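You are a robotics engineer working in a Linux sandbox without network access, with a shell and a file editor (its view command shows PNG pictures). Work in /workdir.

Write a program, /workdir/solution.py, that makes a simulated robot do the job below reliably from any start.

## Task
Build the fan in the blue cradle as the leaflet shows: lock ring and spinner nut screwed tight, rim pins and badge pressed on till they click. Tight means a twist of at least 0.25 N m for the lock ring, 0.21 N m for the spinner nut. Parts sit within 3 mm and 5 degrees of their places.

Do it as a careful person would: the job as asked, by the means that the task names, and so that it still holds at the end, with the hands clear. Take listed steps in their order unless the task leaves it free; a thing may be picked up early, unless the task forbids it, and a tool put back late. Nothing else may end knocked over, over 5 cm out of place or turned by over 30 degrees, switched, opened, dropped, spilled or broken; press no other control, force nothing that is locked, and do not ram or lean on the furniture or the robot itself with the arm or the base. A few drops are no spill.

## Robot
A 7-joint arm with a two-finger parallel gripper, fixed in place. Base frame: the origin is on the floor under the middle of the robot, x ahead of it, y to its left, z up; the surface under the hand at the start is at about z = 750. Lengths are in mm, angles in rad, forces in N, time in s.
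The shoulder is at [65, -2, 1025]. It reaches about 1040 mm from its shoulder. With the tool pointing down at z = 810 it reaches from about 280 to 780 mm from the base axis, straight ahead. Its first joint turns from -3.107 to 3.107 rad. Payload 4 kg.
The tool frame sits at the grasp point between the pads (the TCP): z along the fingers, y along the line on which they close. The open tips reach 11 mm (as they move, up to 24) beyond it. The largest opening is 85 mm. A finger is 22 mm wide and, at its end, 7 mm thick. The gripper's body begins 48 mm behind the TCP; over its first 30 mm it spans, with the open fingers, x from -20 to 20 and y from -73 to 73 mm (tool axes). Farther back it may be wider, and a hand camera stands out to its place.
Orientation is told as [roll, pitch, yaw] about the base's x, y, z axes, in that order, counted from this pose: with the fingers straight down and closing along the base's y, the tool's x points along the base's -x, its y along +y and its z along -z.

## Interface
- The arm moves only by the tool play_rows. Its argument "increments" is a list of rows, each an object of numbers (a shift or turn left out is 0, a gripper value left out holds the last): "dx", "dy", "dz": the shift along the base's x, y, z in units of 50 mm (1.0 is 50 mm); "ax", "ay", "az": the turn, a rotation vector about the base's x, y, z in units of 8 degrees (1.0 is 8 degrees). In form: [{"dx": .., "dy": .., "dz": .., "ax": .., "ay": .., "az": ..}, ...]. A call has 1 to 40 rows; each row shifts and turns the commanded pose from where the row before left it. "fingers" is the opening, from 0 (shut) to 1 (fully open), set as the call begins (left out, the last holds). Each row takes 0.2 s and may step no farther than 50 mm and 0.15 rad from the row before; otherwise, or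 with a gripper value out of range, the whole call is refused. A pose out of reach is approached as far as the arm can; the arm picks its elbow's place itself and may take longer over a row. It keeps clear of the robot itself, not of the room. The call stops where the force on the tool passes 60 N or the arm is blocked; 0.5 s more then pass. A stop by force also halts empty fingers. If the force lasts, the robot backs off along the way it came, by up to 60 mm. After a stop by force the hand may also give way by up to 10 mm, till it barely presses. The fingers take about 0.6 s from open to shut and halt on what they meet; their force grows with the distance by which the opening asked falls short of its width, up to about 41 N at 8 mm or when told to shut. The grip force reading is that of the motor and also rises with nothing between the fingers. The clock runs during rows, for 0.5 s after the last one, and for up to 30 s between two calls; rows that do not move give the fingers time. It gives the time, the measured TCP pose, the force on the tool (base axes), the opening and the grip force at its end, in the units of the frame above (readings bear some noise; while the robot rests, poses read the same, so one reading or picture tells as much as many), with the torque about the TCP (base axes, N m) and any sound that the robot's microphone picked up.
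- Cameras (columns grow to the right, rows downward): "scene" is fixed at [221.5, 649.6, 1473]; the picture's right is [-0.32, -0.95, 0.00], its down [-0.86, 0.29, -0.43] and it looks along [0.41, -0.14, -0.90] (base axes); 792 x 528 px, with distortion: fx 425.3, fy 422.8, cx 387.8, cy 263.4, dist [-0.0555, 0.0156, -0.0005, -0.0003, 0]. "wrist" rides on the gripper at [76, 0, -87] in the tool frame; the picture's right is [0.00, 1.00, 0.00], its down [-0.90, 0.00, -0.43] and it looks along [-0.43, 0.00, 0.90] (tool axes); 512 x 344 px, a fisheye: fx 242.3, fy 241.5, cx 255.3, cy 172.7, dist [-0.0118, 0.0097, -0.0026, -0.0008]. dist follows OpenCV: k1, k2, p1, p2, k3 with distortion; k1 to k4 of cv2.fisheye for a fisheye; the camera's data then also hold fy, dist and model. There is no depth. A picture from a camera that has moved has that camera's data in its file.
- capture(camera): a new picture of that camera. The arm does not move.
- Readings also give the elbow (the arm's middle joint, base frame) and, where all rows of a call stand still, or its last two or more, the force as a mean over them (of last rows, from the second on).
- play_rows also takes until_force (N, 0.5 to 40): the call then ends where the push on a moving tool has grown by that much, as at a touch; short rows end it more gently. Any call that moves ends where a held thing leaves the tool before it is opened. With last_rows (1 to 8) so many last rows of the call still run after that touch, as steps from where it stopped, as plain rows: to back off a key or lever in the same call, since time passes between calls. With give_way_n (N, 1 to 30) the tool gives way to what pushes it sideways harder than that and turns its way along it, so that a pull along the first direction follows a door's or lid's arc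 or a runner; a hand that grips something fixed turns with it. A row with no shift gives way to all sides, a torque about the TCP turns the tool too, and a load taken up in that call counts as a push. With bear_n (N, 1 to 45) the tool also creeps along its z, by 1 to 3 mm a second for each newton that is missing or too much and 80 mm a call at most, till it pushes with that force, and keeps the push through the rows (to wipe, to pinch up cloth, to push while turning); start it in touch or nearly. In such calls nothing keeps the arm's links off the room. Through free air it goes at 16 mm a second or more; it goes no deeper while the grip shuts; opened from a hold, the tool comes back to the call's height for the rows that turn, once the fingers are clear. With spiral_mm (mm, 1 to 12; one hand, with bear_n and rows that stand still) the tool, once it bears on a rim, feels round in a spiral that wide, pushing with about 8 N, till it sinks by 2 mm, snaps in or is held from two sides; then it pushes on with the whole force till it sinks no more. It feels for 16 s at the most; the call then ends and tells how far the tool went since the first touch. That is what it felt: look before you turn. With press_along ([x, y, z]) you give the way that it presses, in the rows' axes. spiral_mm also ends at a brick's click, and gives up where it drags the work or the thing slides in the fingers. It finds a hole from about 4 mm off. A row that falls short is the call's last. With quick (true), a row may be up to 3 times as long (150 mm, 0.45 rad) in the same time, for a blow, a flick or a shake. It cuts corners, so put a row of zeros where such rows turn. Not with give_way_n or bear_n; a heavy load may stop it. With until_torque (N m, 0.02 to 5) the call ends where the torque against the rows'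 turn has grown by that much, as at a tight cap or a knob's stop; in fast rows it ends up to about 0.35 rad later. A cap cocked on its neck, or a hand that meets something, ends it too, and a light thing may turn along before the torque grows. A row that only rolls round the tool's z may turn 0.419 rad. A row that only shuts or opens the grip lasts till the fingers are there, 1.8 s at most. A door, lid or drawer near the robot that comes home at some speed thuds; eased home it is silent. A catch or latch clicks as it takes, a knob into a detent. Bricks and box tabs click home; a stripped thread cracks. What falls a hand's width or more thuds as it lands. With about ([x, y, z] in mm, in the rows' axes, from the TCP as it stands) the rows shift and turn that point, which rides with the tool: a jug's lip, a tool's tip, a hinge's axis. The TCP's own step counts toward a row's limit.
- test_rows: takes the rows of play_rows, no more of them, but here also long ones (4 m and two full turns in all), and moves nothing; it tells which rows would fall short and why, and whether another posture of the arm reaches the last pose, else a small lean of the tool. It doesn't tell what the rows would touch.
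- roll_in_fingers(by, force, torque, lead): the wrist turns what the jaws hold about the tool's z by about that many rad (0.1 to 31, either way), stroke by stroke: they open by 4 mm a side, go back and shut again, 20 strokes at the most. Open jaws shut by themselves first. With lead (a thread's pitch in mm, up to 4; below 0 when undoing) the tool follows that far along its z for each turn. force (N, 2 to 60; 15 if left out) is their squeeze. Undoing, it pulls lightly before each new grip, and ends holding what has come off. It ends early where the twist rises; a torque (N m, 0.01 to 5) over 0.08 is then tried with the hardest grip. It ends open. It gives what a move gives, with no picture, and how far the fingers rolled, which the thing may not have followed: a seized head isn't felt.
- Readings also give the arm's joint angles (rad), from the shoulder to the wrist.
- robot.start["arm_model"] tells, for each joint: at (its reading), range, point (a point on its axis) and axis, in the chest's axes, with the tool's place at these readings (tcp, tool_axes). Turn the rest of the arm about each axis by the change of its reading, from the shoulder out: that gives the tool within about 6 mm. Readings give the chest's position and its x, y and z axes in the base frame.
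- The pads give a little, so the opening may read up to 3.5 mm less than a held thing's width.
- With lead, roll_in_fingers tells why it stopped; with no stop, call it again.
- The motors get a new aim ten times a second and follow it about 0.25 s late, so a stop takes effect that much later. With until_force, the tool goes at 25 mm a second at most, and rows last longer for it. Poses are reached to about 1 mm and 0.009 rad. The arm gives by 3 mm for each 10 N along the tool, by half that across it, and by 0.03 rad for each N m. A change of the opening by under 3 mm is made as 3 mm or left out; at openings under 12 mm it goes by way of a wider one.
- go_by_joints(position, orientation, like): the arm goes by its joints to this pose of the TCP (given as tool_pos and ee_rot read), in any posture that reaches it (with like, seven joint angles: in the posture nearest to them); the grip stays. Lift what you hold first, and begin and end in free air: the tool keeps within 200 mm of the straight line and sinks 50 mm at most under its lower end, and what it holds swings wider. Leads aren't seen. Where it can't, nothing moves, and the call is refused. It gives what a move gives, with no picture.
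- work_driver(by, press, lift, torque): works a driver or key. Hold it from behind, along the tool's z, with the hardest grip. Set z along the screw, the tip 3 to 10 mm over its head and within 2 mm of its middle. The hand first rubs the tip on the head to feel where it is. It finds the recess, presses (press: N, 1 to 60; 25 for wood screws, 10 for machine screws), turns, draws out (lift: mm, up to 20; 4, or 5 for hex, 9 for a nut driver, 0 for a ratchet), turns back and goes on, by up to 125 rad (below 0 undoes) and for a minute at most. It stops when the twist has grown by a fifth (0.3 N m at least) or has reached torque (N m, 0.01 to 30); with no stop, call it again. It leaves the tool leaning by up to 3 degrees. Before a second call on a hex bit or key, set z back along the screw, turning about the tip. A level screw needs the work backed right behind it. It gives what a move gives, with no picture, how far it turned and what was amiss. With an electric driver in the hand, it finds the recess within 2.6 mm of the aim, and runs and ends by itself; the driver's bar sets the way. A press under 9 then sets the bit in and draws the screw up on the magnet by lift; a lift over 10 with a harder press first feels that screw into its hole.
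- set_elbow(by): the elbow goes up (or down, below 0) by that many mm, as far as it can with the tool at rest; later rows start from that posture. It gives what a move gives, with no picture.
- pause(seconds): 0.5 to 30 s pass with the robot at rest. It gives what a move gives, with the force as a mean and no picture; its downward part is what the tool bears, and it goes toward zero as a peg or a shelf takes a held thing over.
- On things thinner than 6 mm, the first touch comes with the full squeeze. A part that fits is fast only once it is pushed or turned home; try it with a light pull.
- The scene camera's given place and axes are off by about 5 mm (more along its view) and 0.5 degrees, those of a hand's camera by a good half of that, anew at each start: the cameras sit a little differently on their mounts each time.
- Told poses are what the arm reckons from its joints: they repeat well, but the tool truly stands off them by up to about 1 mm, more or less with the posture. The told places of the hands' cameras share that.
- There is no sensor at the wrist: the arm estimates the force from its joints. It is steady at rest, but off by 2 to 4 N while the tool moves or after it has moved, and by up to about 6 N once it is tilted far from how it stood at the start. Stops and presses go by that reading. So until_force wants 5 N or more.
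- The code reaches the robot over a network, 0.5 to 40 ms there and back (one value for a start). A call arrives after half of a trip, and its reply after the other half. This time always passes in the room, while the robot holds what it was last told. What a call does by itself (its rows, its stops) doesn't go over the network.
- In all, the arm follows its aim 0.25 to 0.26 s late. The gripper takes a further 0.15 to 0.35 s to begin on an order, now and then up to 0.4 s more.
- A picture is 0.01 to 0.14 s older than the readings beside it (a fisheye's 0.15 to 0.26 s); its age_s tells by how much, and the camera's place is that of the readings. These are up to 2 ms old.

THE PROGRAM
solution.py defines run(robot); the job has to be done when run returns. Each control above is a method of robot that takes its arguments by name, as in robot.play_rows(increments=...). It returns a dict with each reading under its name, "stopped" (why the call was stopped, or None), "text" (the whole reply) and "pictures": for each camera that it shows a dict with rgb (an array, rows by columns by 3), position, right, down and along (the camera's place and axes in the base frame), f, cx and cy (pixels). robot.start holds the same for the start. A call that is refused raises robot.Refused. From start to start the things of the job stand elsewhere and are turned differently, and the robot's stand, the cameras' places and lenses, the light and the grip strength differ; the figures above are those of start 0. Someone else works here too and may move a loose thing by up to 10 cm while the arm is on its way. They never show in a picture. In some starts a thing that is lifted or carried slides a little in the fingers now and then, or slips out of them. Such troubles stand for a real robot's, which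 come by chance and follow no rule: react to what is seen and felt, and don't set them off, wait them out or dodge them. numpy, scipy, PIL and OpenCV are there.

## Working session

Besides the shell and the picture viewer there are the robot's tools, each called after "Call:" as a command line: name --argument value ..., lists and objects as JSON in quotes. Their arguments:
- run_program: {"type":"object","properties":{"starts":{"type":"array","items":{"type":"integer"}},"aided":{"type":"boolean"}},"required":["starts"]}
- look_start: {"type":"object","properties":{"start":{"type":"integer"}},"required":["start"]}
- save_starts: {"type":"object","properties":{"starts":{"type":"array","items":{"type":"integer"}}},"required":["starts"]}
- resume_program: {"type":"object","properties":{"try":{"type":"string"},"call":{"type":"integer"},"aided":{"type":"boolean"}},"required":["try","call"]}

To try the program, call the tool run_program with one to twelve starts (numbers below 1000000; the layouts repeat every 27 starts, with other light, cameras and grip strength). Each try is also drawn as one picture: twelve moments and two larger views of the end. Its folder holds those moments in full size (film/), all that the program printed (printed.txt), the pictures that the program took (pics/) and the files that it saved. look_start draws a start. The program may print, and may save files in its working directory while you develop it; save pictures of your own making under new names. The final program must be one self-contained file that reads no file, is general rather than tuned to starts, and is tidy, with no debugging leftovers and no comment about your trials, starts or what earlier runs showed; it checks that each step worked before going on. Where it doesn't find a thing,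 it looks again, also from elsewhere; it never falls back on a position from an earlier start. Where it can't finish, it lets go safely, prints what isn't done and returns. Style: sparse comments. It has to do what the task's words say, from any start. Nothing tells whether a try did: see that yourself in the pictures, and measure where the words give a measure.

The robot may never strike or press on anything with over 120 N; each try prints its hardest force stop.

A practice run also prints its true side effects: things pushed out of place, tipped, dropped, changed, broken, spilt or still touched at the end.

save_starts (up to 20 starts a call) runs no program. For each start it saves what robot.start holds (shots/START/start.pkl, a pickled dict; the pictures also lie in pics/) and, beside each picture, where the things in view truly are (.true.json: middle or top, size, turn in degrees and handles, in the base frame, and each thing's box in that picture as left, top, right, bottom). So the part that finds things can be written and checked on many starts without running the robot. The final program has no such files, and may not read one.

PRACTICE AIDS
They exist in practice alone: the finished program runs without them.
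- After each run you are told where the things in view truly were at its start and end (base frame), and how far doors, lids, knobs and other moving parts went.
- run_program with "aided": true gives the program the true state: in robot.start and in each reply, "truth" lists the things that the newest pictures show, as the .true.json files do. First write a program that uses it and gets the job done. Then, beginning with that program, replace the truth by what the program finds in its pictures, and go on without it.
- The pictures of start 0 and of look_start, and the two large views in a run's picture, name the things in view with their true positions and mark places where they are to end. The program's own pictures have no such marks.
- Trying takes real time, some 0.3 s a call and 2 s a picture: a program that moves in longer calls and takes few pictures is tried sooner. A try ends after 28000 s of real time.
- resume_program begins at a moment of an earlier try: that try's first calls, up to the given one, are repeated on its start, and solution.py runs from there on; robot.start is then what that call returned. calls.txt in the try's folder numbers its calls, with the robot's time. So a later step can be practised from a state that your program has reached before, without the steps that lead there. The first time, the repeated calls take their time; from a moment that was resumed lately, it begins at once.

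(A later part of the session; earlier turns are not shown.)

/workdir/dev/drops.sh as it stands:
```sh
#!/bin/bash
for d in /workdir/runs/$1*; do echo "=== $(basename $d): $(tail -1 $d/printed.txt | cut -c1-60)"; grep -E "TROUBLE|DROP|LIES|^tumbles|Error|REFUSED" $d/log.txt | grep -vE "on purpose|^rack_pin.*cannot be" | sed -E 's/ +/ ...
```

Call:
run_program --starts '[78,79,81,82,83,85]' --aided true

```text
start 78: the program ran to its end; ended at 1293 s after 731 calls; force stops 0; side effects: none; picture: runs/068_start78/film.png
truly, at the start (base frame, mm): fan motor middle [536.0, 385.0, 813.0], turned -138.0 degrees; dished rear guard middle [105.0, 512.0, 772.0], turned -44.0 degrees; shaft collar middle [540.0, 303.0, 755.0], turned -123.0 degrees; small impeller middle [434.0, 683.0, 761.0], turned 109.0 degrees; small front guard middle [592.0, -5.0, 782.0], turned 106.0 degrees; lock ring middle [449.0, 223.0, 757.0], turned -40.0 degrees; spinner nut middle [530.0, 207.0, 761.0], turned 133.0 degrees; centre badge middle [260.0, 599.0, 755.0], turned 12.0 degrees; rim pin middle [346.0, 478.0, 756.0], turned -114.0 degrees; rim pin middle [273.0, 414.0, 756.0], turned 76.0 degrees; rim pin middle [298.0, 292.0, 756.0], turned -22.0 degrees; rim pin middle [492.0, 280.0, 756.0], turned 39.0 degrees; rim pin middle [421.0, 108.0, 756.0], turned 0.0 degrees; rim pin middle [584.0, 287.0, 756.0], turned 135.0 degrees
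truly, at the end (base frame, mm): fan motor middle [375.0, 361.0, 823.0], turned -44.0 degrees; dished rear guard middle [375.0, 361.0, 842.0], turned -46.0 degrees; small impeller middle [379.0, 368.0, 861.0], turned 95.0 degrees; small front guard middle [592.0, -5.0, 782.0], turned 106.0 degrees; lock ring middle [375.0, 361.0, 831.0], turned -56.0 degrees; spinner nut middle [363.0, 288.0, 841.0], turned 76.0 degrees; centre badge middle [260.0, 599.0, 755.0], turned 12.0 degrees; rim pin middle [290.0, 205.0, 766.0], turned -60.0 degrees; rim pin middle [218.0, 276.0, 766.0], turned 42.0 degrees; rim pin middle [267.0, 229.0, 766.0], turned 28.0 degrees; rim pin middle [314.0, 181.0, 766.0], turned 31.0 degrees; rim pin middle [242.0, 252.0, 766.0], turned 120.0 degrees; leaflet middle [709.0, 453.0, 883.0], turned -53.0 degrees
Stopped: something is in the way at the spinner nut. Not done: spinner nut, front guard, rim pin 1, rim pin 2, rim pin 3, rim pin 4, rim pin 5, rim pin 6, badge.

start 79: the program ran to its end; ended at 1098 s after 569 calls; force stops 0; side effects: none; picture: runs/068_start79/film.png
truly, at the start (base frame, mm): fan motor middle [582.0, 207.0, 813.0], turned 91.0 degrees; dished rear guard middle [289.0, 465.0, 772.0], turned -53.0 degrees; shaft collar middle [635.0, 156.0, 755.0], turned -36.0 degrees; small impeller middle [561.0, 673.0, 761.0], turned 47.0 degrees; small front guard middle [766.0, -19.0, 782.0], turned 86.0 degrees; lock ring middle [959.0, 150.0, 757.0], turned -180.0 degrees; spinner nut middle [686.0, 328.0, 761.0], turned 130.0 degrees; centre badge middle [469.0, 535.0, 755.0], turned -96.0 degrees; rim pin middle [532.0, 460.0, 756.0], turned 84.0 degrees; rim pin middle [441.0, 284.0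, 756.0], turned -130.0 degrees; rim pin middle [686.0, 261.0, 756.0], turned -90.0 degrees; rim pin middle [574.0, 417.0, 756.0], turned -105.0 degrees; rim pin middle [565.0, 104.0, 756.0], turned 24.0 degrees; rim pin middle [432.0, 332.0, 756.0], turned -143.0 degrees
truly, at the end (base frame, mm): fan motor middle [551.0, 325.0, 823.0], turned 136.0 degrees; dished rear guard middle [551.0, 325.0, 842.0], turned -106.0 degrees; small impeller middle [559.0, 325.0, 861.0], turned 32.0 degrees; small front guard middle [766.0, -19.0, 782.0], turned 86.0 degrees; lock ring middle [551.0, 325.0, 831.0], turned -95.0 degrees; spinner nut middle [518.0, 303.0, 839.0], turned 34.0 degrees; centre badge middle [469.0, 535.0, 755.0], turned -96.0 degrees; rim pin middle [395.0, 242.0, 766.0], turned -61.0 degrees; rim pin middle [467.0, 169.0, 766.0], turned 29.0 degrees; rim pin middle [371.0, 266.0, 766.0], turned 36.0 degrees; rim pin middle [443.0, 194.0, 766.0], turned -30.0 degrees; rim pin middle [419.0, 217.0, 766.0], turned 45.0 degrees; rim pin middle [491.0, 145.0, 766.0], turned -13.0 degrees; leaflet middle [801.0, 419.0, 883.0], turned -50.0 degrees
Stopped: the spinner nut cannot be reached. Not done: spinner nut, front guard, rim pin 1, rim pin 2, rim pin 3, rim pin 4, rim pin 5, rim pin 6, badge.

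start 81: the program ran to its end; ended at 1020 s after 549 calls; force stops 0; side effects: none; picture: runs/068_start81/film.png
truly, at the start (base frame, mm): fan motor middle [633.0, 340.0, 813.0], turned -141.0 degrees; dished rear guard middle [307.0, 426.0, 772.0], turned -44.0 degrees; shaft collar middle [525.0, 111.0, 755.0], turned -116.0 degrees; small impeller middle [549.0, 592.0, 761.0], turned -59.0 degrees; small front guard middle [748.0, 6.0, 782.0], turned -40.0 degrees; lock ring middle [831.0, 182.0, 757.0], turned -7.0 degrees; spinner nut middle [645.0, 136.0, 761.0], turned -137.0 degrees; centre badge middle [328.0, 650.0, 755.0], turned -169.0 degrees; rim pin middle [485.0, 340.0, 756.0], turned 3.0 degrees; rim pin middle [451.0, 171.0, 756.0], turned -159.0 degrees; rim pin middle [434.0, 241.0, 756.0], turned -93.0 degrees; rim pin middle [499.0, 163.0, 756.0], turned -110.0 degrees; rim pin middle [356.0, 231.0, 756.0], turned -62.0 degrees; rim pin middle [703.0, 188.0, 756.0], turned 32.0 degrees
truly, at the end (base frame, mm): fan motor middle [551.0, 255.0, 823.0], turned -44.0 degrees; dished rear guard middle [552.0, 255.0, 842.0], turned -106.0 degrees; shaft collar middle [552.0, 254.0, 845.0], turned -176.0 degrees; small impeller middle [488.0, 365.0, 814.0], turned -129.0 degrees; small front guard middle [748.0, 6.0, 782.0], turned -40.0 degrees; lock ring middle [551.0, 255.0, 831.0], turned -45.0 degrees; spinner nut middle [562.0, 25.0, 761.0], turned -136.0 degrees; centre badge middle [328.0, 650.0, 755.0], turned -169.0 degrees; rim pin middle [395.0, 171.0, 766.0], turned -60.0 degrees; rim pin middle [371.0, 195.0, 766.0], turned 59.0 degrees; rim pin middle [492.0, 75.0, 766.0], turned 19.0 degrees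; rim pin middle [467.0, 99.0, 766.0], turned 1.0 degrees; rim pin middle [443.0, 122.0, 766.0], turned -31.0 degrees; rim pin middle [419.0, 146.0, 766.0], turned 26.0 degrees
Stopped: the impeller cannot be reached. Not done: impeller, spinner nut, front guard, rim pin 1, rim pin 2, rim pin 3, rim pin 4, rim pin 5, rim pin 6, badge.

start 82: the program ran to its end; ended at 892 s after 468 calls; force stops 0; side effects: none; picture: runs/068_start82/film.png
truly, at the start (base frame, mm): fan motor middle [479.0, 226.0, 813.0], turned -83.0 degrees; dished rear guard middle [184.0, 509.0, 772.0], turned -45.0 degrees; shaft collar middle [598.0, 376.0, 755.0], turned 100.0 degrees; small impeller middle [419.0, 646.0, 761.0], turned -25.0 degrees; small front guard middle [639.0, 22.0, 782.0], turned 125.0 degrees; lock ring middle [608.0, 286.0, 757.0], turned -70.0 degrees; spinner nut middle [735.0, 277.0, 761.0], turned -102.0 degrees; centre badge middle [264.0, 769.0, 755.0], turned 121.0 degrees; rim pin middle [386.0, 461.0, 756.0], turned -16.0 degrees; rim pin middle [532.0, 470.0, 756.0], turned 42.0 degrees; rim pin middle [476.0, 133.0, 756.0], turned -151.0 degrees; rim pin middle [208.0, 290.0, 756.0], turned -30.0 degrees; rim pin middle [346.0, 337.0, 756.0], turned -140.0 degrees; rim pin middle [563.0, 416.0, 756.0], turned 68.0 degrees; leaflet middle [750.0, 495.0, 883.0], turned -42.0 degrees
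truly, at the end (base frame, mm): fan motor middle [445.0, 361.0, 823.0], turned -44.0 degrees; dished rear guard middle [446.0, 361.0, 842.0], turned -105.0 degrees; small impeller middle [441.0, 355.0, 861.0], turned -89.0 degrees; small front guard middle [639.0, 22.0, 782.0], turned 125.0 degrees; lock ring middle [445.0, 361.0, 831.0], turned -112.0 degrees; spinner nut middle [559.0, 319.0, 761.0], turned -78.0 degrees; centre badge middle [264.0, 769.0, 755.0], turned 121.0 degrees; rim pin middle [385.0, 181.0, 766.0], turned -31.0 degrees; rim pin middle [337.0, 229.0, 766.0], turned -60.0 degrees; rim pin middle [313.0, 253.0, 766.0], turned 28.0 degrees; rim pin middle [289.0, 277.0, 766.0], turned -31.0 degrees; rim pin middle [266.0, 301.0, 766.0], turned 78.0 degrees; rim pin middle [361.0, 204.0, 766.0], turned 60.0 degrees
Stopped: no clear way. Not done: spinner nut, front guard, rim pin 1, rim pin 2, rim pin 3, rim pin 4, rim pin 5, rim pin 6, badge.

start 83: the program ran to its end; ended at 1157 s after 626 calls; force stops 0; side effects: none; picture: runs/068_start83/film.png
truly, at the start (base frame, mm): fan motor middle [419.0, 474.0, 813.0], turned -123.0 degrees; dished rear guard middle [94.0, 535.0, 772.0], turned -40.0 degrees; shaft collar middle [452.0, 326.0, 755.0], turned -129.0 degrees; small impeller middle [337.0, 745.0, 761.0], turned -77.0 degrees; small front guard middle [511.0, 105.0, 782.0], turned 5.0 degrees; lock ring middle [597.0, 379.0, 757.0], turned -45.0 degrees; spinner nut middle [713.0, 224.0, 761.0], turned 94.0 degrees; centre badge middle [112.0, 763.0, 755.0], turned 113.0 degrees; rim pin middle [479.0, 378.0, 756.0], turned 27.0 degrees; rim pin middle [229.0, 409.0, 756.0], turned 145.0 degrees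; rim pin middle [326.0, 272.0, 756.0], turned 59.0 degrees; rim pin middle [277.0, 174.0, 756.0], turned 18.0 degrees; rim pin middle [493.0, 459.0, 756.0], turned -100.0 degrees; rim pin middle [265.0, 301.0, 756.0], turned -94.0 degrees
truly, at the end (base frame, mm): fan motor middle [340.0, 396.0, 823.0], turned -44.0 degrees; dished rear guard middle [340.0, 396.0, 842.0], turned -106.0 degrees; small impeller middle [335.0, 389.0, 861.0], turned -83.0 degrees; small front guard middle [511.0, 105.0, 782.0], turned 5.0 degrees; lock ring middle [340.0, 396.0, 831.0], turned 130.0 degrees; spinner nut middle [398.0, 382.0, 838.0], turned 73.0 degrees; centre badge middle [112.0, 763.0, 755.0], turned 113.0 degrees; rim pin middle [256.0, 240.0, 766.0], turned 72.0 degrees; rim pin middle [183.0, 312.0, 766.0], turned 151.0 degrees; rim pin middle [278.0, 216.0, 766.0], turned 31.0 degrees; rim pin middle [207.0, 288.0, 766.0], turned 77.0 degrees; rim pin middle [231.0, 264.0, 766.0], turned -88.0 degrees; rim pin middle [159.0, 337.0, 766.0], turned 28.0 degrees
Stopped: the spinner nut cannot be reached. Not done: spinner nut, front guard, rim pin 1, rim pin 2, rim pin 3, rim pin 4, rim pin 5, rim pin 6, badge.

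start 85: the program ran to its end; ended at 1380 s after 644 calls; force stops 0; side effects: none; picture: runs/068_start85/film.png
truly, at the start (base frame, mm): fan motor middle [531.0, 333.0, 813.0], turned 136.0 degrees; dished rear guard middle [116.0, 547.0, 772.0], turned -46.0 degrees; shaft collar middle [873.0, 188.0, 755.0], turned -180.0 degrees; small impeller middle [380.0, 688.0, 761.0], turned -28.0 degrees; small front guard middle [644.0, 147.0, 782.0], turned 42.0 degrees; lock ring middle [462.0, 529.0, 757.0], turned -120.0 degrees; spinner nut middle [769.0, 19.0, 761.0], turned -70.0 degrees; centre badge middle [223.0, 860.0, 755.0], turned 122.0 degrees; rim pin middle [308.0, 338.0, 756.0], turned 113.0 degrees; rim pin middle [327.0, 292.0, 756.0], turned 19.0 degrees; rim pin middle [451.0, 266.0, 756.0], turned -5.0 degrees; rim pin middle [553.0, 480.0, 756.0], turned -101.0 degrees; rim pin middle [388.0, 236.0, 756.0], turned 166.0 degrees; rim pin middle [303.0, 451.0, 756.0], turned 176.0 degrees
truly, at the end (base frame, mm): fan motor middle [410.0, 396.0, 823.0], turned 135.0 degrees; dished rear guard middle [410.0, 396.0, 842.0], turned -45.0 degrees; small impeller middle [405.0, 390.0, 861.0], turned -91.0 degrees; small front guard middle [670.0, 296.0, 782.0], turned 73.0 degrees; lock ring middle [410.0, 396.0, 831.0], turned 143.0 degrees; spinner nut middle [410.0, 396.0, 883.0], turned -116.0 degrees; centre badge middle [223.0, 860.0, 755.0], turned 122.0 degrees; rim pin middle [230.0, 335.0, 766.0], turned 104.0 degrees; rim pin middle [350.0, 215.0, 766.0], turned 47.0 degrees; rim pin middle [254.0, 312.0, 766.0], turned 44.0 degrees; rim pin middle [278.0, 288.0, 766.0], turned 152.0 degrees; rim pin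 middle [302.0, 264.0, 766.0], turned 48.0 degrees; rim pin middle [326.0, 240.0, 766.0], turned 150.0 degrees
Stopped: the front guard was not found. Not done: front guard, rim pin 1, rim pin 2, rim pin 3, rim pin 4, rim pin 5, rim pin 6, badge.
```

```bash
cd /workdir && sed -i 's/s\/array\/\//s\/array\/\/; s\/stopped on the way.*held thing left.*\/REAL SLIP\//' dev/drops.sh; dev/drops.sh 068 100 30
```

```text
=== 068_start78: Stopped: something is in the way at the spinner nut. Not don
 DROP shaft collar@[63.3 -94.7 152.4]y12t0 5 8|tumbles (shaft collar@[12.7 -8.3 88.2]y-170t6) [([13 , -8.8, 93.2])]| LIES shaft collar [12.6 -8.6 94] -110.0 tilt 9
 DROP shaft collar@[145.2 -119.7 152.5]y-170t0 3 8| LIES shaft collar [121.4 -96.3 5] -102.0 tilt 0
 DROP shaft collar@[60.9 -40.5 151.7]y0t0 6 8|tumbles (shaft collar@[34.1 -20.2 73.7]y26t9) [([33.3, -20 , 78.6])]| LIES shaft collar [32.4 -19.9 80] -95.0 tilt 3| ! REAL SLIP| LIES shaft collar [146.2 -118.2 5] -99.0 tilt 0
 DROP spinner nut@[12.5 -107.1 152.8]y-15t0 6 9|tumbles (spinner nut@[7 -66.2 105.3]y-111t16) [([4.4, -67.8, 115.8])]| LIES spinner nut [4.1 -67.9 115] 101.0 tilt 15
 DROP spinner nut@[0.5 -166.5 152.1]y-104t0 4 10| LIES spinner nut [5.5 -141.5 11] 131.0 tilt 0
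 DROP spinner nut@[7.3 -72.3 151.8]y37t0 8 11|tumbles (spinner nut@[-12.1 -111.3 100]y-129t86) [([-1.2, -111.2, 100.8])]| LIES spinner nut [-60.3 -44.6 91] 76.0 tilt 155|      4  ! something is in the way at the spinner nut|
=== 068_start79: Stopped: the spinner nut cannot be reached. Not done: spinne
 DROP spinner nut@[-42.7 -71.8 151.2]y38t0 8 11|tumbles (spinner nut@[-39.5 -50.1 109.9]y-146t13) [([-41.9, -49.6, 120.6])]| LIES spinner nut [-41.7 -48.8 120] 160.0 tilt 14
 DROP spinner nut@[-55.2 -130.2 151.8]y-162t0 5 11| LIES spinner nut [-96.1 -123.1 14] 152.0 tilt 90
 DROP spinner nut@[-46.7 -76.7 151.7]y47t0 6 8|tumbles (spinner nut@[90.6 51 94.8]y-129t63) [([98.9, 56 , 99.8])]| LIES spinner nut [-39.7 8.5 89] 34.0 tilt 91|      4  ! the spinner nut cannot be reached|
=== 068_start81: Stopped: the impeller cannot be reached. Not done: impeller,
 ! REAL SLIP| LIES dished rear guard [-58 283 22.] -44.0 tilt 0
 DROP impeller@[35.8 47.5 152.6]y14t0 10 12|tumbles (impeller@[9 39.6 92.8]y-125t14) [([7 , 38 , 103.5])]| LIES small impeller [-0.1 41.1 103] -127.0 tilt 14
 DROP impeller@[62.4 179.5 152.2]y-148t0 6 18| LIES small impeller [66.4 157.1 11] -117.0 tilt 0
 DROP impeller@[84.2 163.3 152.2]y-20t0 10 23|tumbles () []|tumbles (impeller@[37.2 112.5 72.6]y-204t82) [([35.3, 123.2, 74.1])]| LIES small impeller [33.1 122.4 64] -129.0 tilt 83|      2  ! the impeller cannot be reached|
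=== 068_start82: Stopped: no clear way. Not done: spinner nut, front guard, r
 DROP spinner nut@[60.1 -167.4 152.1]y8t0 5 10|tumbles (spinner nut@[51.5 -109.9 1.1]y10t0) [([51.5, -110 , 12.1])]| LIES spinner nut [51.4 -109.8 11] -78.0 tilt 0|      8  ! no clear way|
=== 068_start83: Stopped: the spinner nut cannot be reached. Not done: spinne
 ! the rim pin was not gripped
 DROP shaft collar@[44.6 -194.2 152.5]y0t0 3 8|      2  LIES shaft collar [39.6 -132.2 5] -122.0 tilt 0
 DROP shaft collar@[42.3 -152.7 152.7]y-6t0 4 8| LIES shaft collar [57.9 -183.1 5] 135.0 tilt 0
 DROP shaft collar@[30.4 -67.5 152.1]y18t0 6 8|tumbles (shaft collar@[18.8 -41.3 74.9]y-132t7) [([18.4, -40.9, 79.9])]| LIES shaft collar [17.7 -41 80] -25.0 tilt 175
 DROP spinner nut@[62.8 -82.8 152]y-22t0 11 14|tumbles (spinner nut@[33.5 -52.3 77.6]y-49t10) [([31.8, -51.1, 88.4])]| LIES spinner nut [31.1 -51.6 88] 73.0 tilt 6|      8  ! the spinner nut cannot be reached|
=== 068_start85: Stopped: the front guard was not found. Not done: front guar
      2  ! REAL SLIP| LIES small impeller [74.7 222.4 11] -23.0 tilt 0
 DROP front guard@[19.5 -184.5 161.3]y57t0 7 12|tumbles (front guard@[38.8 -101.3 73.3]y61t40) [([46.1, -120.8, 97.7])]| LIES small front guard [45.9 -120.6 97] 63.0 tilt 40|      2  ! REAL SLIP| LIES small front guard [46 -270.5 32] 61.0 tilt 0
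 DROP front guard@[42 -146.9 161.3]y7t0 6 10|      3 tumbles () []| ! the front guard is not to be found| LIES small front guard [113.1 -254.2 32] 73.0 tilt 164|
```

```bash
cd /workdir && wc -l src/*.py && cat dev/build.sh && ls | head -50
```

```text
   70 src/a_geom.py
  146 src/b_arm.py
  297 src/c_view.py
  270 src/d_parts.py
  284 src/e_cell.py
  289 src/f_hands.py
  346 src/g_job.py
 1702 total
#!/bin/bash
# usage: build.sh [experiment.py ...]
cd /workdir
cat src/*.py > dev/lib.py
if [ -n "$1" ]; then cat src/*.py dev/dbg.py "$@" > solution.py; else cp dev/lib.py solution.py; fi
python -m py_compile solution.py
__pycache__
dev
pics
runs
shots
solution.py
src
src_w4
src_w5
src_w6
src_w7
src_w8
src_w9
start0
view
```

```bash
cd /workdir && cat src/e_cell.py
```

```text
# ---------------------------------------------------------------- getting about and finding things

HOVER, MARGIN = 40.0, 16.0


def tool_for(hold, p, R):
    """The tool's pose that brings a thing held like `hold` to p, R."""
    tool = R @ hold[1].T
    return p - tool @ hold[0], tool


def any_between(things, a, b):
    return any(thing.distance(np.linspace(a, b, int(norm(b - a)) // 4)).min() < 0 for thing in things)


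class Cell:
    """The arm among the things on the bench."""

    def __init__(self, robot):
        self.robot, self.arm = robot, Arm(robot)
        self.mount = np.zeros(6)
        self.things, self.spots = [], []
        self.cradle = self.rack = self.held = self.grasp = self.hold = None

    def all(self, kind):
        return [thing for thing in self.things if thing.kind is kind]

    def fixed(self):
        return [thing for thing in self.things if not thing.loose]

    def held_pose(self):
        return self.arm.p + self.arm.R @ self.hold[0], self.arm.R @ self.hold[1]

    def room(self, points, ignore=(), enough=30.0, extra=()):
        """The gap between the points and the things, if it is less than enough."""
        gap = enough
        for thing in (*self.things, *extra):
            if thing is not self.held and thing not in ignore:
                near = norm(points - thing.p) < np.hypot(thing.kind.radius, thing.kind.height) + max(gap, 0)
                if near.any():
                    gap = min(gap, thing.distance(points[near]).min())
        return gap

    def clearance(self, p, R, enough=30.0):
        """The gap that the hand, with what it holds, leaves to the things and the bench."""
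        skin = hand_skin(self.grasp.width if self.held else self.arm.opening)
        if self.held:
            skin = np.vstack([skin, self.held.kind.skin @ self.hold[1].T + self.hold[0]])
        points = skin @ R.T + p
        return min(self.room(points, enough=enough), points[:, 2].min() - BENCH)

    def way_out(self, p, R):
        """Poses from p to where the hand can rise, which is a little aside if the fan overhangs it."""
        away = unit(vec((p - self.cradle.p)[:2], 0)) if self.cradle else 0
        poses, need = [], min(MARGIN, self.clearance(p, R) - 3)
        for out in range(0, 120, 15):
            poses.append((p + out * away, R))
            gaps = [self.clearance(p + out * away + h * UP, R, MARGIN + 3) for h in range(0, 140, 15)]
            if gaps[0] < need:
                break
            if min(gaps) >= gaps[0] - 3:
                return poses
        return poses[:1]

    def route(self, p, R):
        """The lowest clear way to a pose: up, round the base and down."""
        arm, room = self.arm, functools.partial(self.clearance, enough=MARGIN + 3)
        first, last = self.way_out(arm.aim_p, arm.aim_R), self.way_out(p, R)
        a, b = arm.polar(*first[-1], arm.reply["joint angles"][6]), arm.polar(*last[-1])
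        leaving, arriving = (min(MARGIN, room(*poses[-1]) - 3) for poses in (first, last))
        across = min(MARGIN, max(leaving, arriving) + 6) if norm(p - arm.aim_p) < 60 else MARGIN
        for cost in range(16):
            for pull in range(min(cost, 4) + 1):
                over = [c.copy() for c in (a, b)]
                for c in over:
                    c[1], c[2] = min(c[1], max(c[1] - 25 * pull ** 1.7, 380)), max(a[2], b[2]) + 22 * (cost - pull)
                legs = [arm.arc(c, d) for c, d in zip([a, *over], [*over, b])]
                if all(arm.span(*pose) < arm.longest and room(*pose) >= need
                       for i, need in ((1, across), (0, leaving), (2, arriving)) for pose in legs[i]):
                    return sum(legs, first[1:]) + last[-2::-1] or [(p, R)]
        raise Trouble("no clear way")

    def unwind(self):
        """Turns the upper arm back, which can wind up when the elbow passes over the shoulder."""
        arm = self.arm
        side = bearing(arm.p - arm.shoulder)
        near, far = (arm.shoulder + 55 * UP + reach * heading(side) for reach in (315, 400))
        if not arm.play(self.route(near, attitude(side))):
            arm.shift(max(near[2] - arm.p[2], 0) * UP)
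        # With the upper arm upright it can spin without swinging the hand.
        arm.note(self.robot.set_elbow(by=200))
        with contextlib.suppress(self.robot.Refused):
            arm.note(self.robot.go_by_joints(position=far.tolist(), orientation=[0, 0, float(wrap(side + np.pi))],
                                             like=arm.posture(far, attitude(side))[0].tolist()))
        arm.resync()

    def travel(self, p, R):
        arm = self.arm
        for tries in range(4):
            if tries == 2 or abs(arm.reply["joint angles"][2]) > 1.4:
                self.unwind()
            arm.play(self.route(p, R))
            if arm.reply["stopped"]:
                raise Trouble(f"stopped on the way ({arm.reply['stopped']})")
            arm.raise_elbow()
            if norm(arm.p - p) < 4 and norm(rotvec(arm.R @ R.T)) < 0.04:
                return
        arm.missed.append((p, R))
        raise Trouble("a pose was not reached")

    def look(self):
        arm = self.arm
        arm.rest()
        return View(self.robot.capture(camera="wrist")["pictures"]["wrist"], self.mount, arm.p, arm.R, arm.width)

    def look_down(self, target, height, side):
        """A picture from over a place, or from as near to that as the arm gets with ease."""
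        inward = unit(vec((self.arm.shoulder - target)[:2], 0))
        for back in range(0, 500, 25):
            for lean in (25 * DEG, 12 * DEG, 40 * DEG):
                R = attitude(side, lean)
                p = target + back * inward + height * UP - R @ LENS
                if self.arm.ease(p, R) > 0.3 and self.room(hand_skin(85) @ R.T + p) > 25:
                    self.travel(p, R)
                    return self.look()
        raise Trouble("no place to look from")

    def overviews(self, shift=0.0):
        cradle = self.cradle
        self.arm.grip(85)
        return [self.look_down(cradle.p + cradle.R @ vec(shift, v + shift, 0), 400, cradle.yaw) for v in (350, 0, -350)]

    def close_ups(self, place, height=310):
        """Two pictures of a place, far enough apart to show depth."""
        outward = bearing(place - self.arm.shoulder)
        self.arm.grip(85)
        return [self.look_down(place + 50 * heading(outward - s * np.pi / 2), height, outward + 0.6 * s) for s in (-1, 1)]

    def chart(self, views, pitch=2.5):
        return Chart(views, self.cradle.p + 60 * self.cradle.R[:, 0], self.cradle.yaw, (340, 620), pitch)

    def find_cradle(self):
        arm, views = self.arm, []
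        start = bearing(arm.p - arm.shoulder)
        for step in (-15, -45, -75, 15, -105, 45, -135):
            self.travel(*arm.from_polar(vec(start + step * DEG, 330, 1080, 0, -0.44, 0)))
            views.append(self.look())
            found = Chart(views, arm.shoulder, 0, (750, 750), 5).peaks(CRADLE.marks, CRADLE.turns, 60, 1)
            if found and found[0][0] > (0.45 if len(views) < 3 else 0.2):
                return Thing(CRADLE, found[0][1], spin(found[0][2]))
        raise Trouble("the cradle was not found")

    def find_leaflet(self, views):
        chart = self.chart(views, 5)
        found = chart.peaks(LEAFLET.marks, self.cradle.yaw + np.arange(-42, 43, 3) * DEG, 100, 1)
        if found and found[0][0] > 0.4:
            _, edge, yaw = found[0]
            R = spin(yaw) @ turn([0, 26 * DEG, 0])
            self.things = [thing for thing in self.things if thing.kind is not LEAFLET]
            self.things.append(Thing(LEAFLET, edge + 96 * R[:, 0], R))

    def calibrate(self, overview):
        """Measures the cradle and the camera's mounting from pictures all round."""
        seed, views = self.cradle, [overview]
        middle = seed.p + seed.R @ vec(-72, 0, 165)
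        outward = bearing(middle - self.arm.shoulder)
        stands = [(middle, outward + a * DEG, 0) for a in (-140, -47, 47, 140)]
        stands += [(middle + s * 90 * seed.R[:, 1], seed.yaw + s * 70 * DEG, 20 * DEG) for s in (1, -1)]
        for p, side, lean in stands:
            if self.arm.ease(p, attitude(side, lean)) > 0:
                self.travel(p, attitude(side, lean))
                views.append(self.look())

        def scene(x):
            p, R = seed.p + x[6:9], spin(seed.yaw + x[9])
            for view in views:
                view.remount(x[:6])
            return [(view, kind.pieces, q, R) for view in views for kind, q in ((CRADLE, p), (RACK, p + R @ RACK_AT))]

        x, quality = solve(scene, [4, 4, 5, 0.01, 0.01, 0.01, 10, 10, 0, 0.1], (12, 10, 8, 6, 4, 3, 2, 2))
        if quality < 0.65:
            raise Trouble("the cradle could not be measured")
        self.mount = x[:6]
        self.cradle, self.rack = (Thing(kind, *item[2:]) for kind, item in zip((CRADLE, RACK), scene(x)))
        self.things = self.all(LEAFLET) + [self.cradle, self.rack]
        return views[1:]

    def search(self, chart, kind, count, but=None):
        """The likeliest things of a kind on a chart, leaving out what is known already, except `but`."""
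        found = []
        for score, spot, yaw in chart.peaks(kind.marks, kind.turns, max(11, kind.radius), 2 * count + 10):
            middle = (spot + UP * max(kind.middle, 6))[None]
            others = [thing for thing in self.things if thing is not but and thing.kind not in (CRADLE, RACK)]
            if score < 0.3 or any(thing.distance(middle)[0] < 0 for thing in others):
                continue
            screens = [thing for thing in others if thing.kind is PIN or not thing.loose and thing.kind.radius < 100]
            views = [view for view in chart.views if view.sees(middle) and not any_between(screens, middle[0], view.eye)]
            if len(views) > (kind is NUT):
                views.sort(key=lambda view: norm(view.eye - spot))
                quality, thing = recognise(views[:4], kind, spot, yaw, self.room(middle, [but]) < 17, but is not None)
                found.append((score * quality, thing))
        kept = []
        for worth, thing in sorted(found, key=lambda item: -item[0]):
            buried = any(base.distance(thing.middle[None])[0] < 3 for base in (self.rack, self.cradle))
            if worth > 0.33 and not buried and all(norm(thing.middle - other.middle) > 9 for other in kept):
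                kept.append(thing)
        return kept[:count]

    def missing(self):
        return {kind: count - len(self.all(kind)) for kind, count in PARTS.items() if len(self.all(kind)) < count}

    def add_found(self, chart):
        for kind, count in self.missing().items():
            self.things += self.search(chart, kind, count)

    def find_missing(self):
        for shift in (-70, 70, 0):
            if self.missing():
                self.add_found(self.chart(self.overviews(shift)))

    def survey(self):
        """Finds the cradle, the leaflet, all parts and the places where parts may be put down."""
        self.things = []
        self.cradle = self.find_cradle()
        views = self.overviews()
        self.find_leaflet(views)
        for _, spot, yaw in self.chart(views).peaks(CRADLE.marks, self.cradle.yaw + np.arange(-6, 7) * DEG, 60, 1):
            self.cradle = Thing(CRADLE, spot, spin(yaw))
        views += self.calibrate(views[1])
        for view in views:
            view.remount(self.mount)
        self.find_leaflet(views[:3])
        chart = self.chart(views)
        self.add_found(chart)
        self.find_missing()
        bare = chart.match([("bench", disc(0, 30, 0), True)], 0)[::10, ::10].ravel() > 0.75
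        spots = chart.grid[::10, ::10].reshape(-1, 3)
        for thing in self.things:
            bare |= thing.loose & (norm(spots - thing.p) < thing.kind.radius + 15)
        local = (spots - self.cradle.p) @ self.cradle.R
        self.spots = spots[bare & (local[:, 0] > RACK_AT[0] - 15) & (np.abs(local[:, 1]) < 470)]

    def locate(self, thing):
        """Measures a thing from where the hand stands; tells whether it was still there."""
        if not thing.loose or thing.tumbled and (thing.kind not in FALLEN or thing.lift > 4):
            pieces = PIN.pieces[:1] if thing.kind is PIN else thing.pieces
            p, _, quality = fit([self.look()], pieces, thing.p, thing.R, (0.7, 0.7, 0.3, 0, 0, 0), (3, 2, 2))
            thing.p, thing.loose = (p, thing.loose) if quality > 0.2 else (thing.p, True)
            return quality > 0.2
        propped = self.room(thing.middle[None], [thing]) < 17
        quality, seen = recognise([self.look()], thing.kind, thing.middle, thing.yaw, propped, True)
        others = [other for other in self.all(thing.kind) if other is not thing]
        if quality < 0.5 or any(norm(other.middle - seen.middle) < 9 for other in others):
            return False
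        thing.p, thing.R = seen.p, seen.R
        return True

    def tumbles(self, views, thing):
        """The likeliest pose, if there is one, of a lost thing that has toppled or lies on others."""
        def allowed(places):
            free, borne = (np.min([places[:, 2] - BENCH - 4] + [other.distance(places) for other in things], 0)
                           for things in (decoys + self.all(LEAFLET), others))
            return (free > 0) & (borne < thing.kind.radius + 8)

        others = [other for other in self.things if other is not thing and other.kind is not LEAFLET]
        decoys = [other for other in others if (other.loose or other.kind is PIN)
                  and (other.kind not in HOLLOW or thing.kind in (*HOLLOW, NUT))]
        worth, seen = max(hunt(views, thing.kind, thing.p, allowed), key=lambda found: found[0])
        return [seen] if worth > 0.12 else []

    def perches(self, views, pin):
        """Places on top of other things where the pictures show what may be a lost pin."""
        known = [thing for thing in self.things if thing is not pin and thing.kind in (PIN, COLLAR, BADGE, LEAFLET)]
        sights = [[(view.eye, ray, size) for ray, size in view.specks("yellow")
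                   if size > 2e-4 and not any_between(known, view.eye, view.eye + 800 * ray)] for view in views]
        for ones, others in itertools.combinations(sights, 2):
            for (a, u, s), (b, v, t) in itertools.product(ones, others):
                d, e = np.linalg.lstsq(np.stack([u, -v], 1), b - a, rcond=None)[0]
                place, areas = (a + d * u + b + e * v) / 2, vec(s * d * d, t * e * e)
                if (norm(a + d * u - place) < 2.5 and place[2] > BENCH + 9 and 60 < areas.min() <= areas.max() < 300
                        and 0 < self.room(place[None], [pin]) < 26):
                    yield place
```

```bash
cd /workdir && cat src/f_hands.py
```

```text
# ---------------------------------------------------------------- taking and putting down

STANDING_LEAN = 64 * DEG


class Grip:
    """A way to take a thing; `hold` is the thing's pose in the tool's axes once the fingers have shut."""

    def __init__(self, thing, spot, side, lean=0.0, cost=0.0, extra_width=0.0):
        self.width, self.opening = thing.kind.width + extra_width, thing.kind.opening + extra_width
        self.p, self.R = pinch(spot, side, lean, self.width)
        self.hold = (thing.p - self.p) @ self.R, self.R.T @ thing.R
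        self.cost, self.widest, self.rise = cost, max(self.width + 3, 12), HOVER * UP


def grips(thing, leans=(0,)):
    """Grips on an upright thing, the hand leaning by so many degrees."""
    kind, spot = thing.kind, thing.p + UP * thing.kind.level
    if kind is REAR_GUARD:
        return [Grip(thing, spot + 102.7 * heading(a), a + s * np.pi / 2)
                for a in thing.yaw + (np.arange(6) + 0.5) * SIXTH for s in (1, -1)]
    if kind is IMPELLER:
        between = [(min(136 + 0.3 * lean, 146), max(0, 7 - lean / 3.4), lean) for lean in leans if 0 <= lean <= 60]
        between += [(326, 0, lean) if lean else (316, -7, 0) for lean in leans if lean in (0, 36, 48, 60)]
        return [Grip(thing, spot + off * heading(side), side, lean * DEG, lean / 20) for a, off, lean in between
                for side in thing.yaw + (a + np.array([0, 120, 240])) * DEG]
    return [Grip(thing, spot + 8 * int(lean / 65) * heading(side), side, lean * DEG, abs(lean) / 20)
            for side in SIDES for lean in leans]


def racked_grips(pin):
    """Grips on a pin in the rack, off centre so that the fingers will clear the guard."""
    return [Grip(pin, pin.p + UP * PIN.level + off * heading(side), side, lean * DEG, abs(lean) / 20)
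            for side in pin.yaw + SIDES for lean in (0, 12, -12) for off in (5, -5) if not pin.loose]


def standing_grip(pin):
    """The grip from behind with which a lying pin can be stood on its stem."""
    if abs(pin.tilt - np.pi / 2) > 8 * DEG:
        return []
    return [Grip(pin, vec((pin.p + 7.6 * pin.R[:, 2])[:2], BENCH + 1.5), pin.yaw, STANDING_LEAN)]


def rough_grips(thing, lying):
    """Grips that are good enough to take a thing elsewhere, where it is to stand or to lie."""
    if thing.tumbled and not (lying and thing.kind in FALLEN):
        return tumbled_grips(thing)
    found = lying_grips(thing) if lying else grips(thing, (0, 12, 24, 36, 48, 60))
    # With a steep lean the hand can also come from the side, to get under the fan.
    for grip in [copy.copy(grip) for grip in found if grip.R[2, 0] > 0.7]:
        grip.rise, grip.cost = 16 * UP - 36 * heading(bearing(grip.R[:, 0])), grip.cost + 0.3
        found.append(grip)
    return found


def tumbled_grips(thing):
    found = grips(Thing(thing.kind, BENCH * UP, np.eye(3)), (-70, -60, -45, -30, -15, 0, 15, 30, 45, 60, 85))
    for grip in found:
        grip.p, grip.R = tool_for(grip.hold, thing.p, thing.R)
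        grip.rise, grip.cost = 2 * HOVER * UP, grip.cost / 3 + 3 * abs(grip.R[2, 1])
    return [grip for grip in found if abs(grip.R[2, 1]) < 0.35 and grip.R[2, 2] < -0.4]


def lying_grips(thing):
    kind, found, on_head, lift = thing.kind, [], thing.tilt > 150 * DEG, thing.lift * UP
    for side in thing.yaw + SIDES:
        skew = wrap(side - thing.yaw, np.pi)
        lengthwise = abs(skew) > 70 * DEG and not on_head
        skew = wrap(skew, np.pi / 2) if lengthwise else skew
        middle = thing.p if lengthwise and kind is PIN else thing.middle
        for off, lean in ((0, 0), (4, 0), (-4, 0), (8, 0), (-8, 0), (0, 15), (0, 30), (0, 45), (0, 60), (0, -15)):
            if on_head or abs(skew) < 46 * DEG:
                yaw = side + np.pi * (lean <= 0) if on_head else thing.yaw + skew
                p, R = resting(kind, thing.middle, yaw, thing.tilt)
                spot = vec((middle + off * heading(side))[:2], BENCH + (3.5 if on_head else max(1.5, kind.radius - 7)))
                cost = abs(off) / 30 + abs(lean) / 40 + abs(skew) * (not on_head) + lengthwise
                found.append(Grip(Thing(kind, p + lift, R), spot + lift, side, lean * DEG, cost,
                                  (kind.length - kind.width) * lengthwise))
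    return found


def blind_grips(pin):
    """Grips on a pin of which only the place is known."""
    found = [Grip(pin, pin.middle - 3 * UP + off * heading(side), side, cost=abs(off) / 10)
             for side in SIDES for off in (0, 6, -6)]
    for grip in found:
        grip.opening, grip.widest = 32, 24
    return found


def clears_bench(grip, kind, tilt):
    """Whether the hand stays off the bench when it sets a thing down at this tilt."""
    p, R = tool_for(grip.hold, *resting(kind, np.zeros(3), 0, tilt))
    return (hand_skin(grip.opening) @ R[2]).min() + p[2] > BENCH - 3


class Handler(Cell):
    """Picks things up and puts them down."""

    def comfort(self, p, R, opening, ignore, extra=(), rise=HOVER * UP):
        """From 0 (impossible) to 2: how easily the hand gets down to a pose and away again."""
        ease = min(self.arm.ease(p, R), self.arm.ease(p + rise, R))
        if ease <= 0:
            return 0.0
        points = hand_skin(opening) @ R.T + p
        gap = 12.0 if points[:, 2].min() > BENCH - 3 else 0.0
        for share in (0, 0.5, 1):
            gap = self.room(points + share * rise, ignore, gap, extra)
            if gap < 0.8:
                return 0.0
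        return min(1.0, 2 * ease) * (1 + np.sqrt(gap / 12) - 0.03 * abs(self.arm.polar(p, R)[5]))

    def ranked(self, thing, options, extra=()):
        """The possible grips with their worth, best first."""
        ignore = [thing] if thing.loose or thing.kind is PIN else self.fixed()
        if thing.tumbled:
            ignore += [other for other in self.things if other.kind in HOLLOW and other.distance(thing.p[None])[0] < 3]
        rated = [(self.comfort(grip.p, grip.R, grip.opening, ignore, extra, grip.rise), grip) for grip in options]
        rated = [(worth - grip.cost - 0.05 * norm(rotvec(grip.R @ self.arm.R.T)), grip) for worth, grip in rated if worth]
        return sorted(rated, key=lambda item: -item[0])

    def plan(self, thing, options, goals, ignore=(), rise=HOVER * UP):
        """The best grip and goal that go together, or None."""
        best, chosen = -np.inf, None
        for worth, grip in self.ranked(thing, options):
            if worth + 1.65 < best:
                break
            for goal in goals:
                there = self.comfort(*tool_for(grip.hold, *goal), grip.opening, [thing, *ignore], rise=rise)
                if there and worth + there > best:
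                    best, chosen = worth + there, (grip, goal)
        return chosen

    def free_spots(self, thing, extra=()):
        """Places on the bench with room for a thing, near and roomy ones first."""
        reach = norm((self.spots - self.arm.shoulder)[:, :2])
        spots = self.spots[(reach > 300) & (reach < 660)]
        others = [other for other in (*self.things, *extra) if other is not thing]
        gaps = np.min([other.distance(spots + h * UP) for other in others for h in (5, 35)], 0) - thing.kind.radius
        costs = norm(spots - thing.p) / 300 - np.minimum(gaps, 45) / 25
        return [spots[i] for i in np.argsort(costs) if gaps[i] > 18][:70]

    def plan_move(self, thing, good_grips, extra=()):
        """A grip and a free place where the thing can then be taken with one of good_grips, or None."""
        kind, lying = thing.kind, good_grips is standing_grip
        tilt = min(thing.tilt, 125 * DEG) if kind is PIN else np.pi / 2 * lying
        options = [grip for _, grip in self.ranked(thing, rough_grips(thing, lying)) if clears_bench(grip, kind, tilt)][:8]
        for enough in (1.75, 1.3, 0.5) if options else ():
            for spot in self.free_spots(thing, extra):
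                for yaw in thing.yaw + np.array(sorted(wrap(SIDES[::2]), key=abs)):
                    there = Thing(kind, *resting(kind, spot, yaw, np.pi / 2 * lying))
                    if not any(self.comfort(g.p, g.R, g.opening, [thing], extra) > enough for g in good_grips(there)):
                        if len(kind.turns) == 1 and not lying:
                            break
                        continue
                    goal = resting(kind, spot, yaw, tilt)
                    for grip in options:
                        if self.comfort(*tool_for(grip.hold, *goal), grip.opening, [thing]) > enough - 0.2:
                            return grip, goal
        return None

    def holding(self):
        return self.held is not None and self.grasp.width - 4 < self.arm.width < self.grasp.widest

    def grab(self, thing, grip):
        """Goes down from over a grip, shuts the fingers and lifts."""
        arm = self.arm
        arm.move(grip.p + 0.55 * grip.rise, grip.R)
        if arm.feel(grip.p - arm.aim_p, 7, 3):
            if (arm.p - grip.p) @ unit(grip.rise) > 2:
                arm.missed.append((grip.p, grip.R))
                raise Trouble(f"something is in the way at the {thing.kind.name}")
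            arm.move(grip.p, grip.R)
        arm.grip(0)
        self.held, self.grasp = thing, grip
        self.hold = grip.hold[0] + (grip.p - arm.p) @ grip.R * [1, 0, 1], grip.hold[1]
        if self.holding():
            arm.shift(grip.rise, step=14)
        if not self.holding():
            raise Trouble(f"the {thing.kind.name} was not gripped")

    def take(self, thing, planner):
        """Looks at a thing and lifts it with the grip that the planner gives; gives the planner's goal."""
        arm, measured, half_hidden = self.arm, False, False
        for _ in range(6):
            plan = planner()
            if plan is None:
                return None
            grip, goal = plan
            arm.grip(grip.opening)
            if measured and norm(grip.p + grip.rise - arm.p) < 12 and norm(rotvec(grip.R @ arm.R.T)) < 0.3:
                self.grab(thing, grip)
                return goal
            self.travel(grip.p + grip.rise, grip.R)
            measured, place = self.locate(thing) or half_hidden, thing.middle
            if not measured:
                self.seek(thing)
                half_hidden = norm(thing.middle - place) < 2
        raise Trouble(f"the {thing.kind.name} could not be measured")

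    def release(self, up=HOVER):
        arm, thing = self.arm, self.held
        thing.p, thing.R = self.held_pose()
        # Easing the squeeze first keeps light parts from springing away.
        arm.grip(max(arm.width, self.grasp.width) + 1)
        arm.grip(self.grasp.opening)
        self.held = None
        arm.shift(up * UP, step=14)

    def put_down(self, p, R):
        thing = self.held
        self.travel(*tool_for(self.hold, p + 20 * UP, R))
        self.arm.feel(-26 * UP, 5, 1.5)
        self.release()
        thing.p, thing.R = resting(thing.kind, thing.middle, thing.yaw, np.pi / 2 * (thing.kind is PIN or thing.tilt > 1))
        thing.loose = True

    def lay_down(self):
        """Puts what the hand holds back where it lay, or on a free place."""
        thing = self.held
        goals = [resting(thing.kind, spot, yaw) for spot in self.free_spots(thing) for yaw in SIDES[::3]]
        for goal in [(thing.p, thing.R)] * (thing.loose and not thing.tumbled) + goals:
            if self.comfort(*tool_for(self.hold, *goal), self.grasp.opening, [thing]):
                return self.put_down(*goal)
        raise Trouble(f"there is no place for the {thing.kind.name}")

    def rescue(self, pin, views):
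        """Lays a pin on the bench that has come to rest on something; tells whether there was one to be had."""
        for rough in itertools.islice(self.perches(views, pin), 3):
            for place in self.perches(self.close_ups(rough), pin):
                pin.p, pin.R, pin.loose = place - PIN.middle * UP, np.eye(3), False
                for _, grip in self.ranked(pin, blind_grips(pin)):
                    self.arm.grip(grip.opening)
                    self.travel(grip.p + grip.rise, grip.R)
                    self.grab(pin, grip)
                    self.lay_down()
                    return True
        return False

    def seek(self, thing):
        """Finds a thing again: near its last place first, then on the whole bench."""
        place, size, views = vec(thing.p[:2], BENCH), thing.kind.radius, []
        for shift in (None, 0, -70, 70):
            if shift is None:
                chart = Chart(self.close_ups(place, 305 + size), place, 0, (150 + size,) * 2)
            else:
                chart = self.chart(self.overviews(shift))
            views += chart.views
            found = self.search(chart, thing.kind, 1, thing)
            if not found and shift is not None and thing.kind is not PIN:
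                found = self.tumbles(views, thing)
            for seen in found:
                thing.p, thing.R, thing.loose = seen.p, seen.R, True
                return
            if thing.kind is PIN and self.rescue(thing, chart.views):
                return
        self.things.remove(thing)
        raise Trouble(f"the {thing.kind.name} is not to be found")

    def move(self, thing, good_grips, extra=()):
        goal = self.take(thing, lambda: self.plan_move(thing, good_grips, extra))
        if goal:
            self.put_down(*goal)
        return goal is not None

    def fetch(self, thing, good_grips, goals, **options):
        """Takes a thing so that it can go to one of the goals, moving it first if need be."""
        for _ in range(4):
            goal = self.take(thing, lambda: self.plan(thing, [] if thing.tumbled else good_grips(thing), goals, **options))
            if goal:
                return goal
            if not thing.loose or good_grips is racked_grips:
                break
            if not (self.move(thing, good_grips) or thing.tumbled and self.move(thing, standing_grip)):
                break
        raise Trouble(f"the {thing.kind.name} cannot be reached")

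    def check_hold(self, slack, least=0.0):
        """Measures how the held thing sits in the fingers, heeding shifts over `least`; tells whether it was seen."""
        arm, kind, (p, R) = self.arm, self.held.kind, self.held_pose()
        view, pivot = self.look(), arm.p + (tip_reach(kind.width) - 5) * arm.R[:, 2]
        droops = [turn(a * DEG * unit(np.cross(UP, p - pivot))) for a in ((0, 2, 4, 6) if kind is REAR_GUARD else (0,))]
        q, Q, quality = max((fit([view], kind.pieces, pivot + droop @ (p - pivot), droop @ R, slack, (8, 6, 4, 3, 2, 2),
                                 spin(bearing(arm.R[:, 0])), pivot) for droop in droops), key=lambda found: found[2])
        if quality > 0.45 and norm(kind.skin @ (Q - R).T + q - p).max() > least:
            self.hold = (q - arm.p) @ arm.R, arm.R.T @ Q
        return quality > 0.45
```

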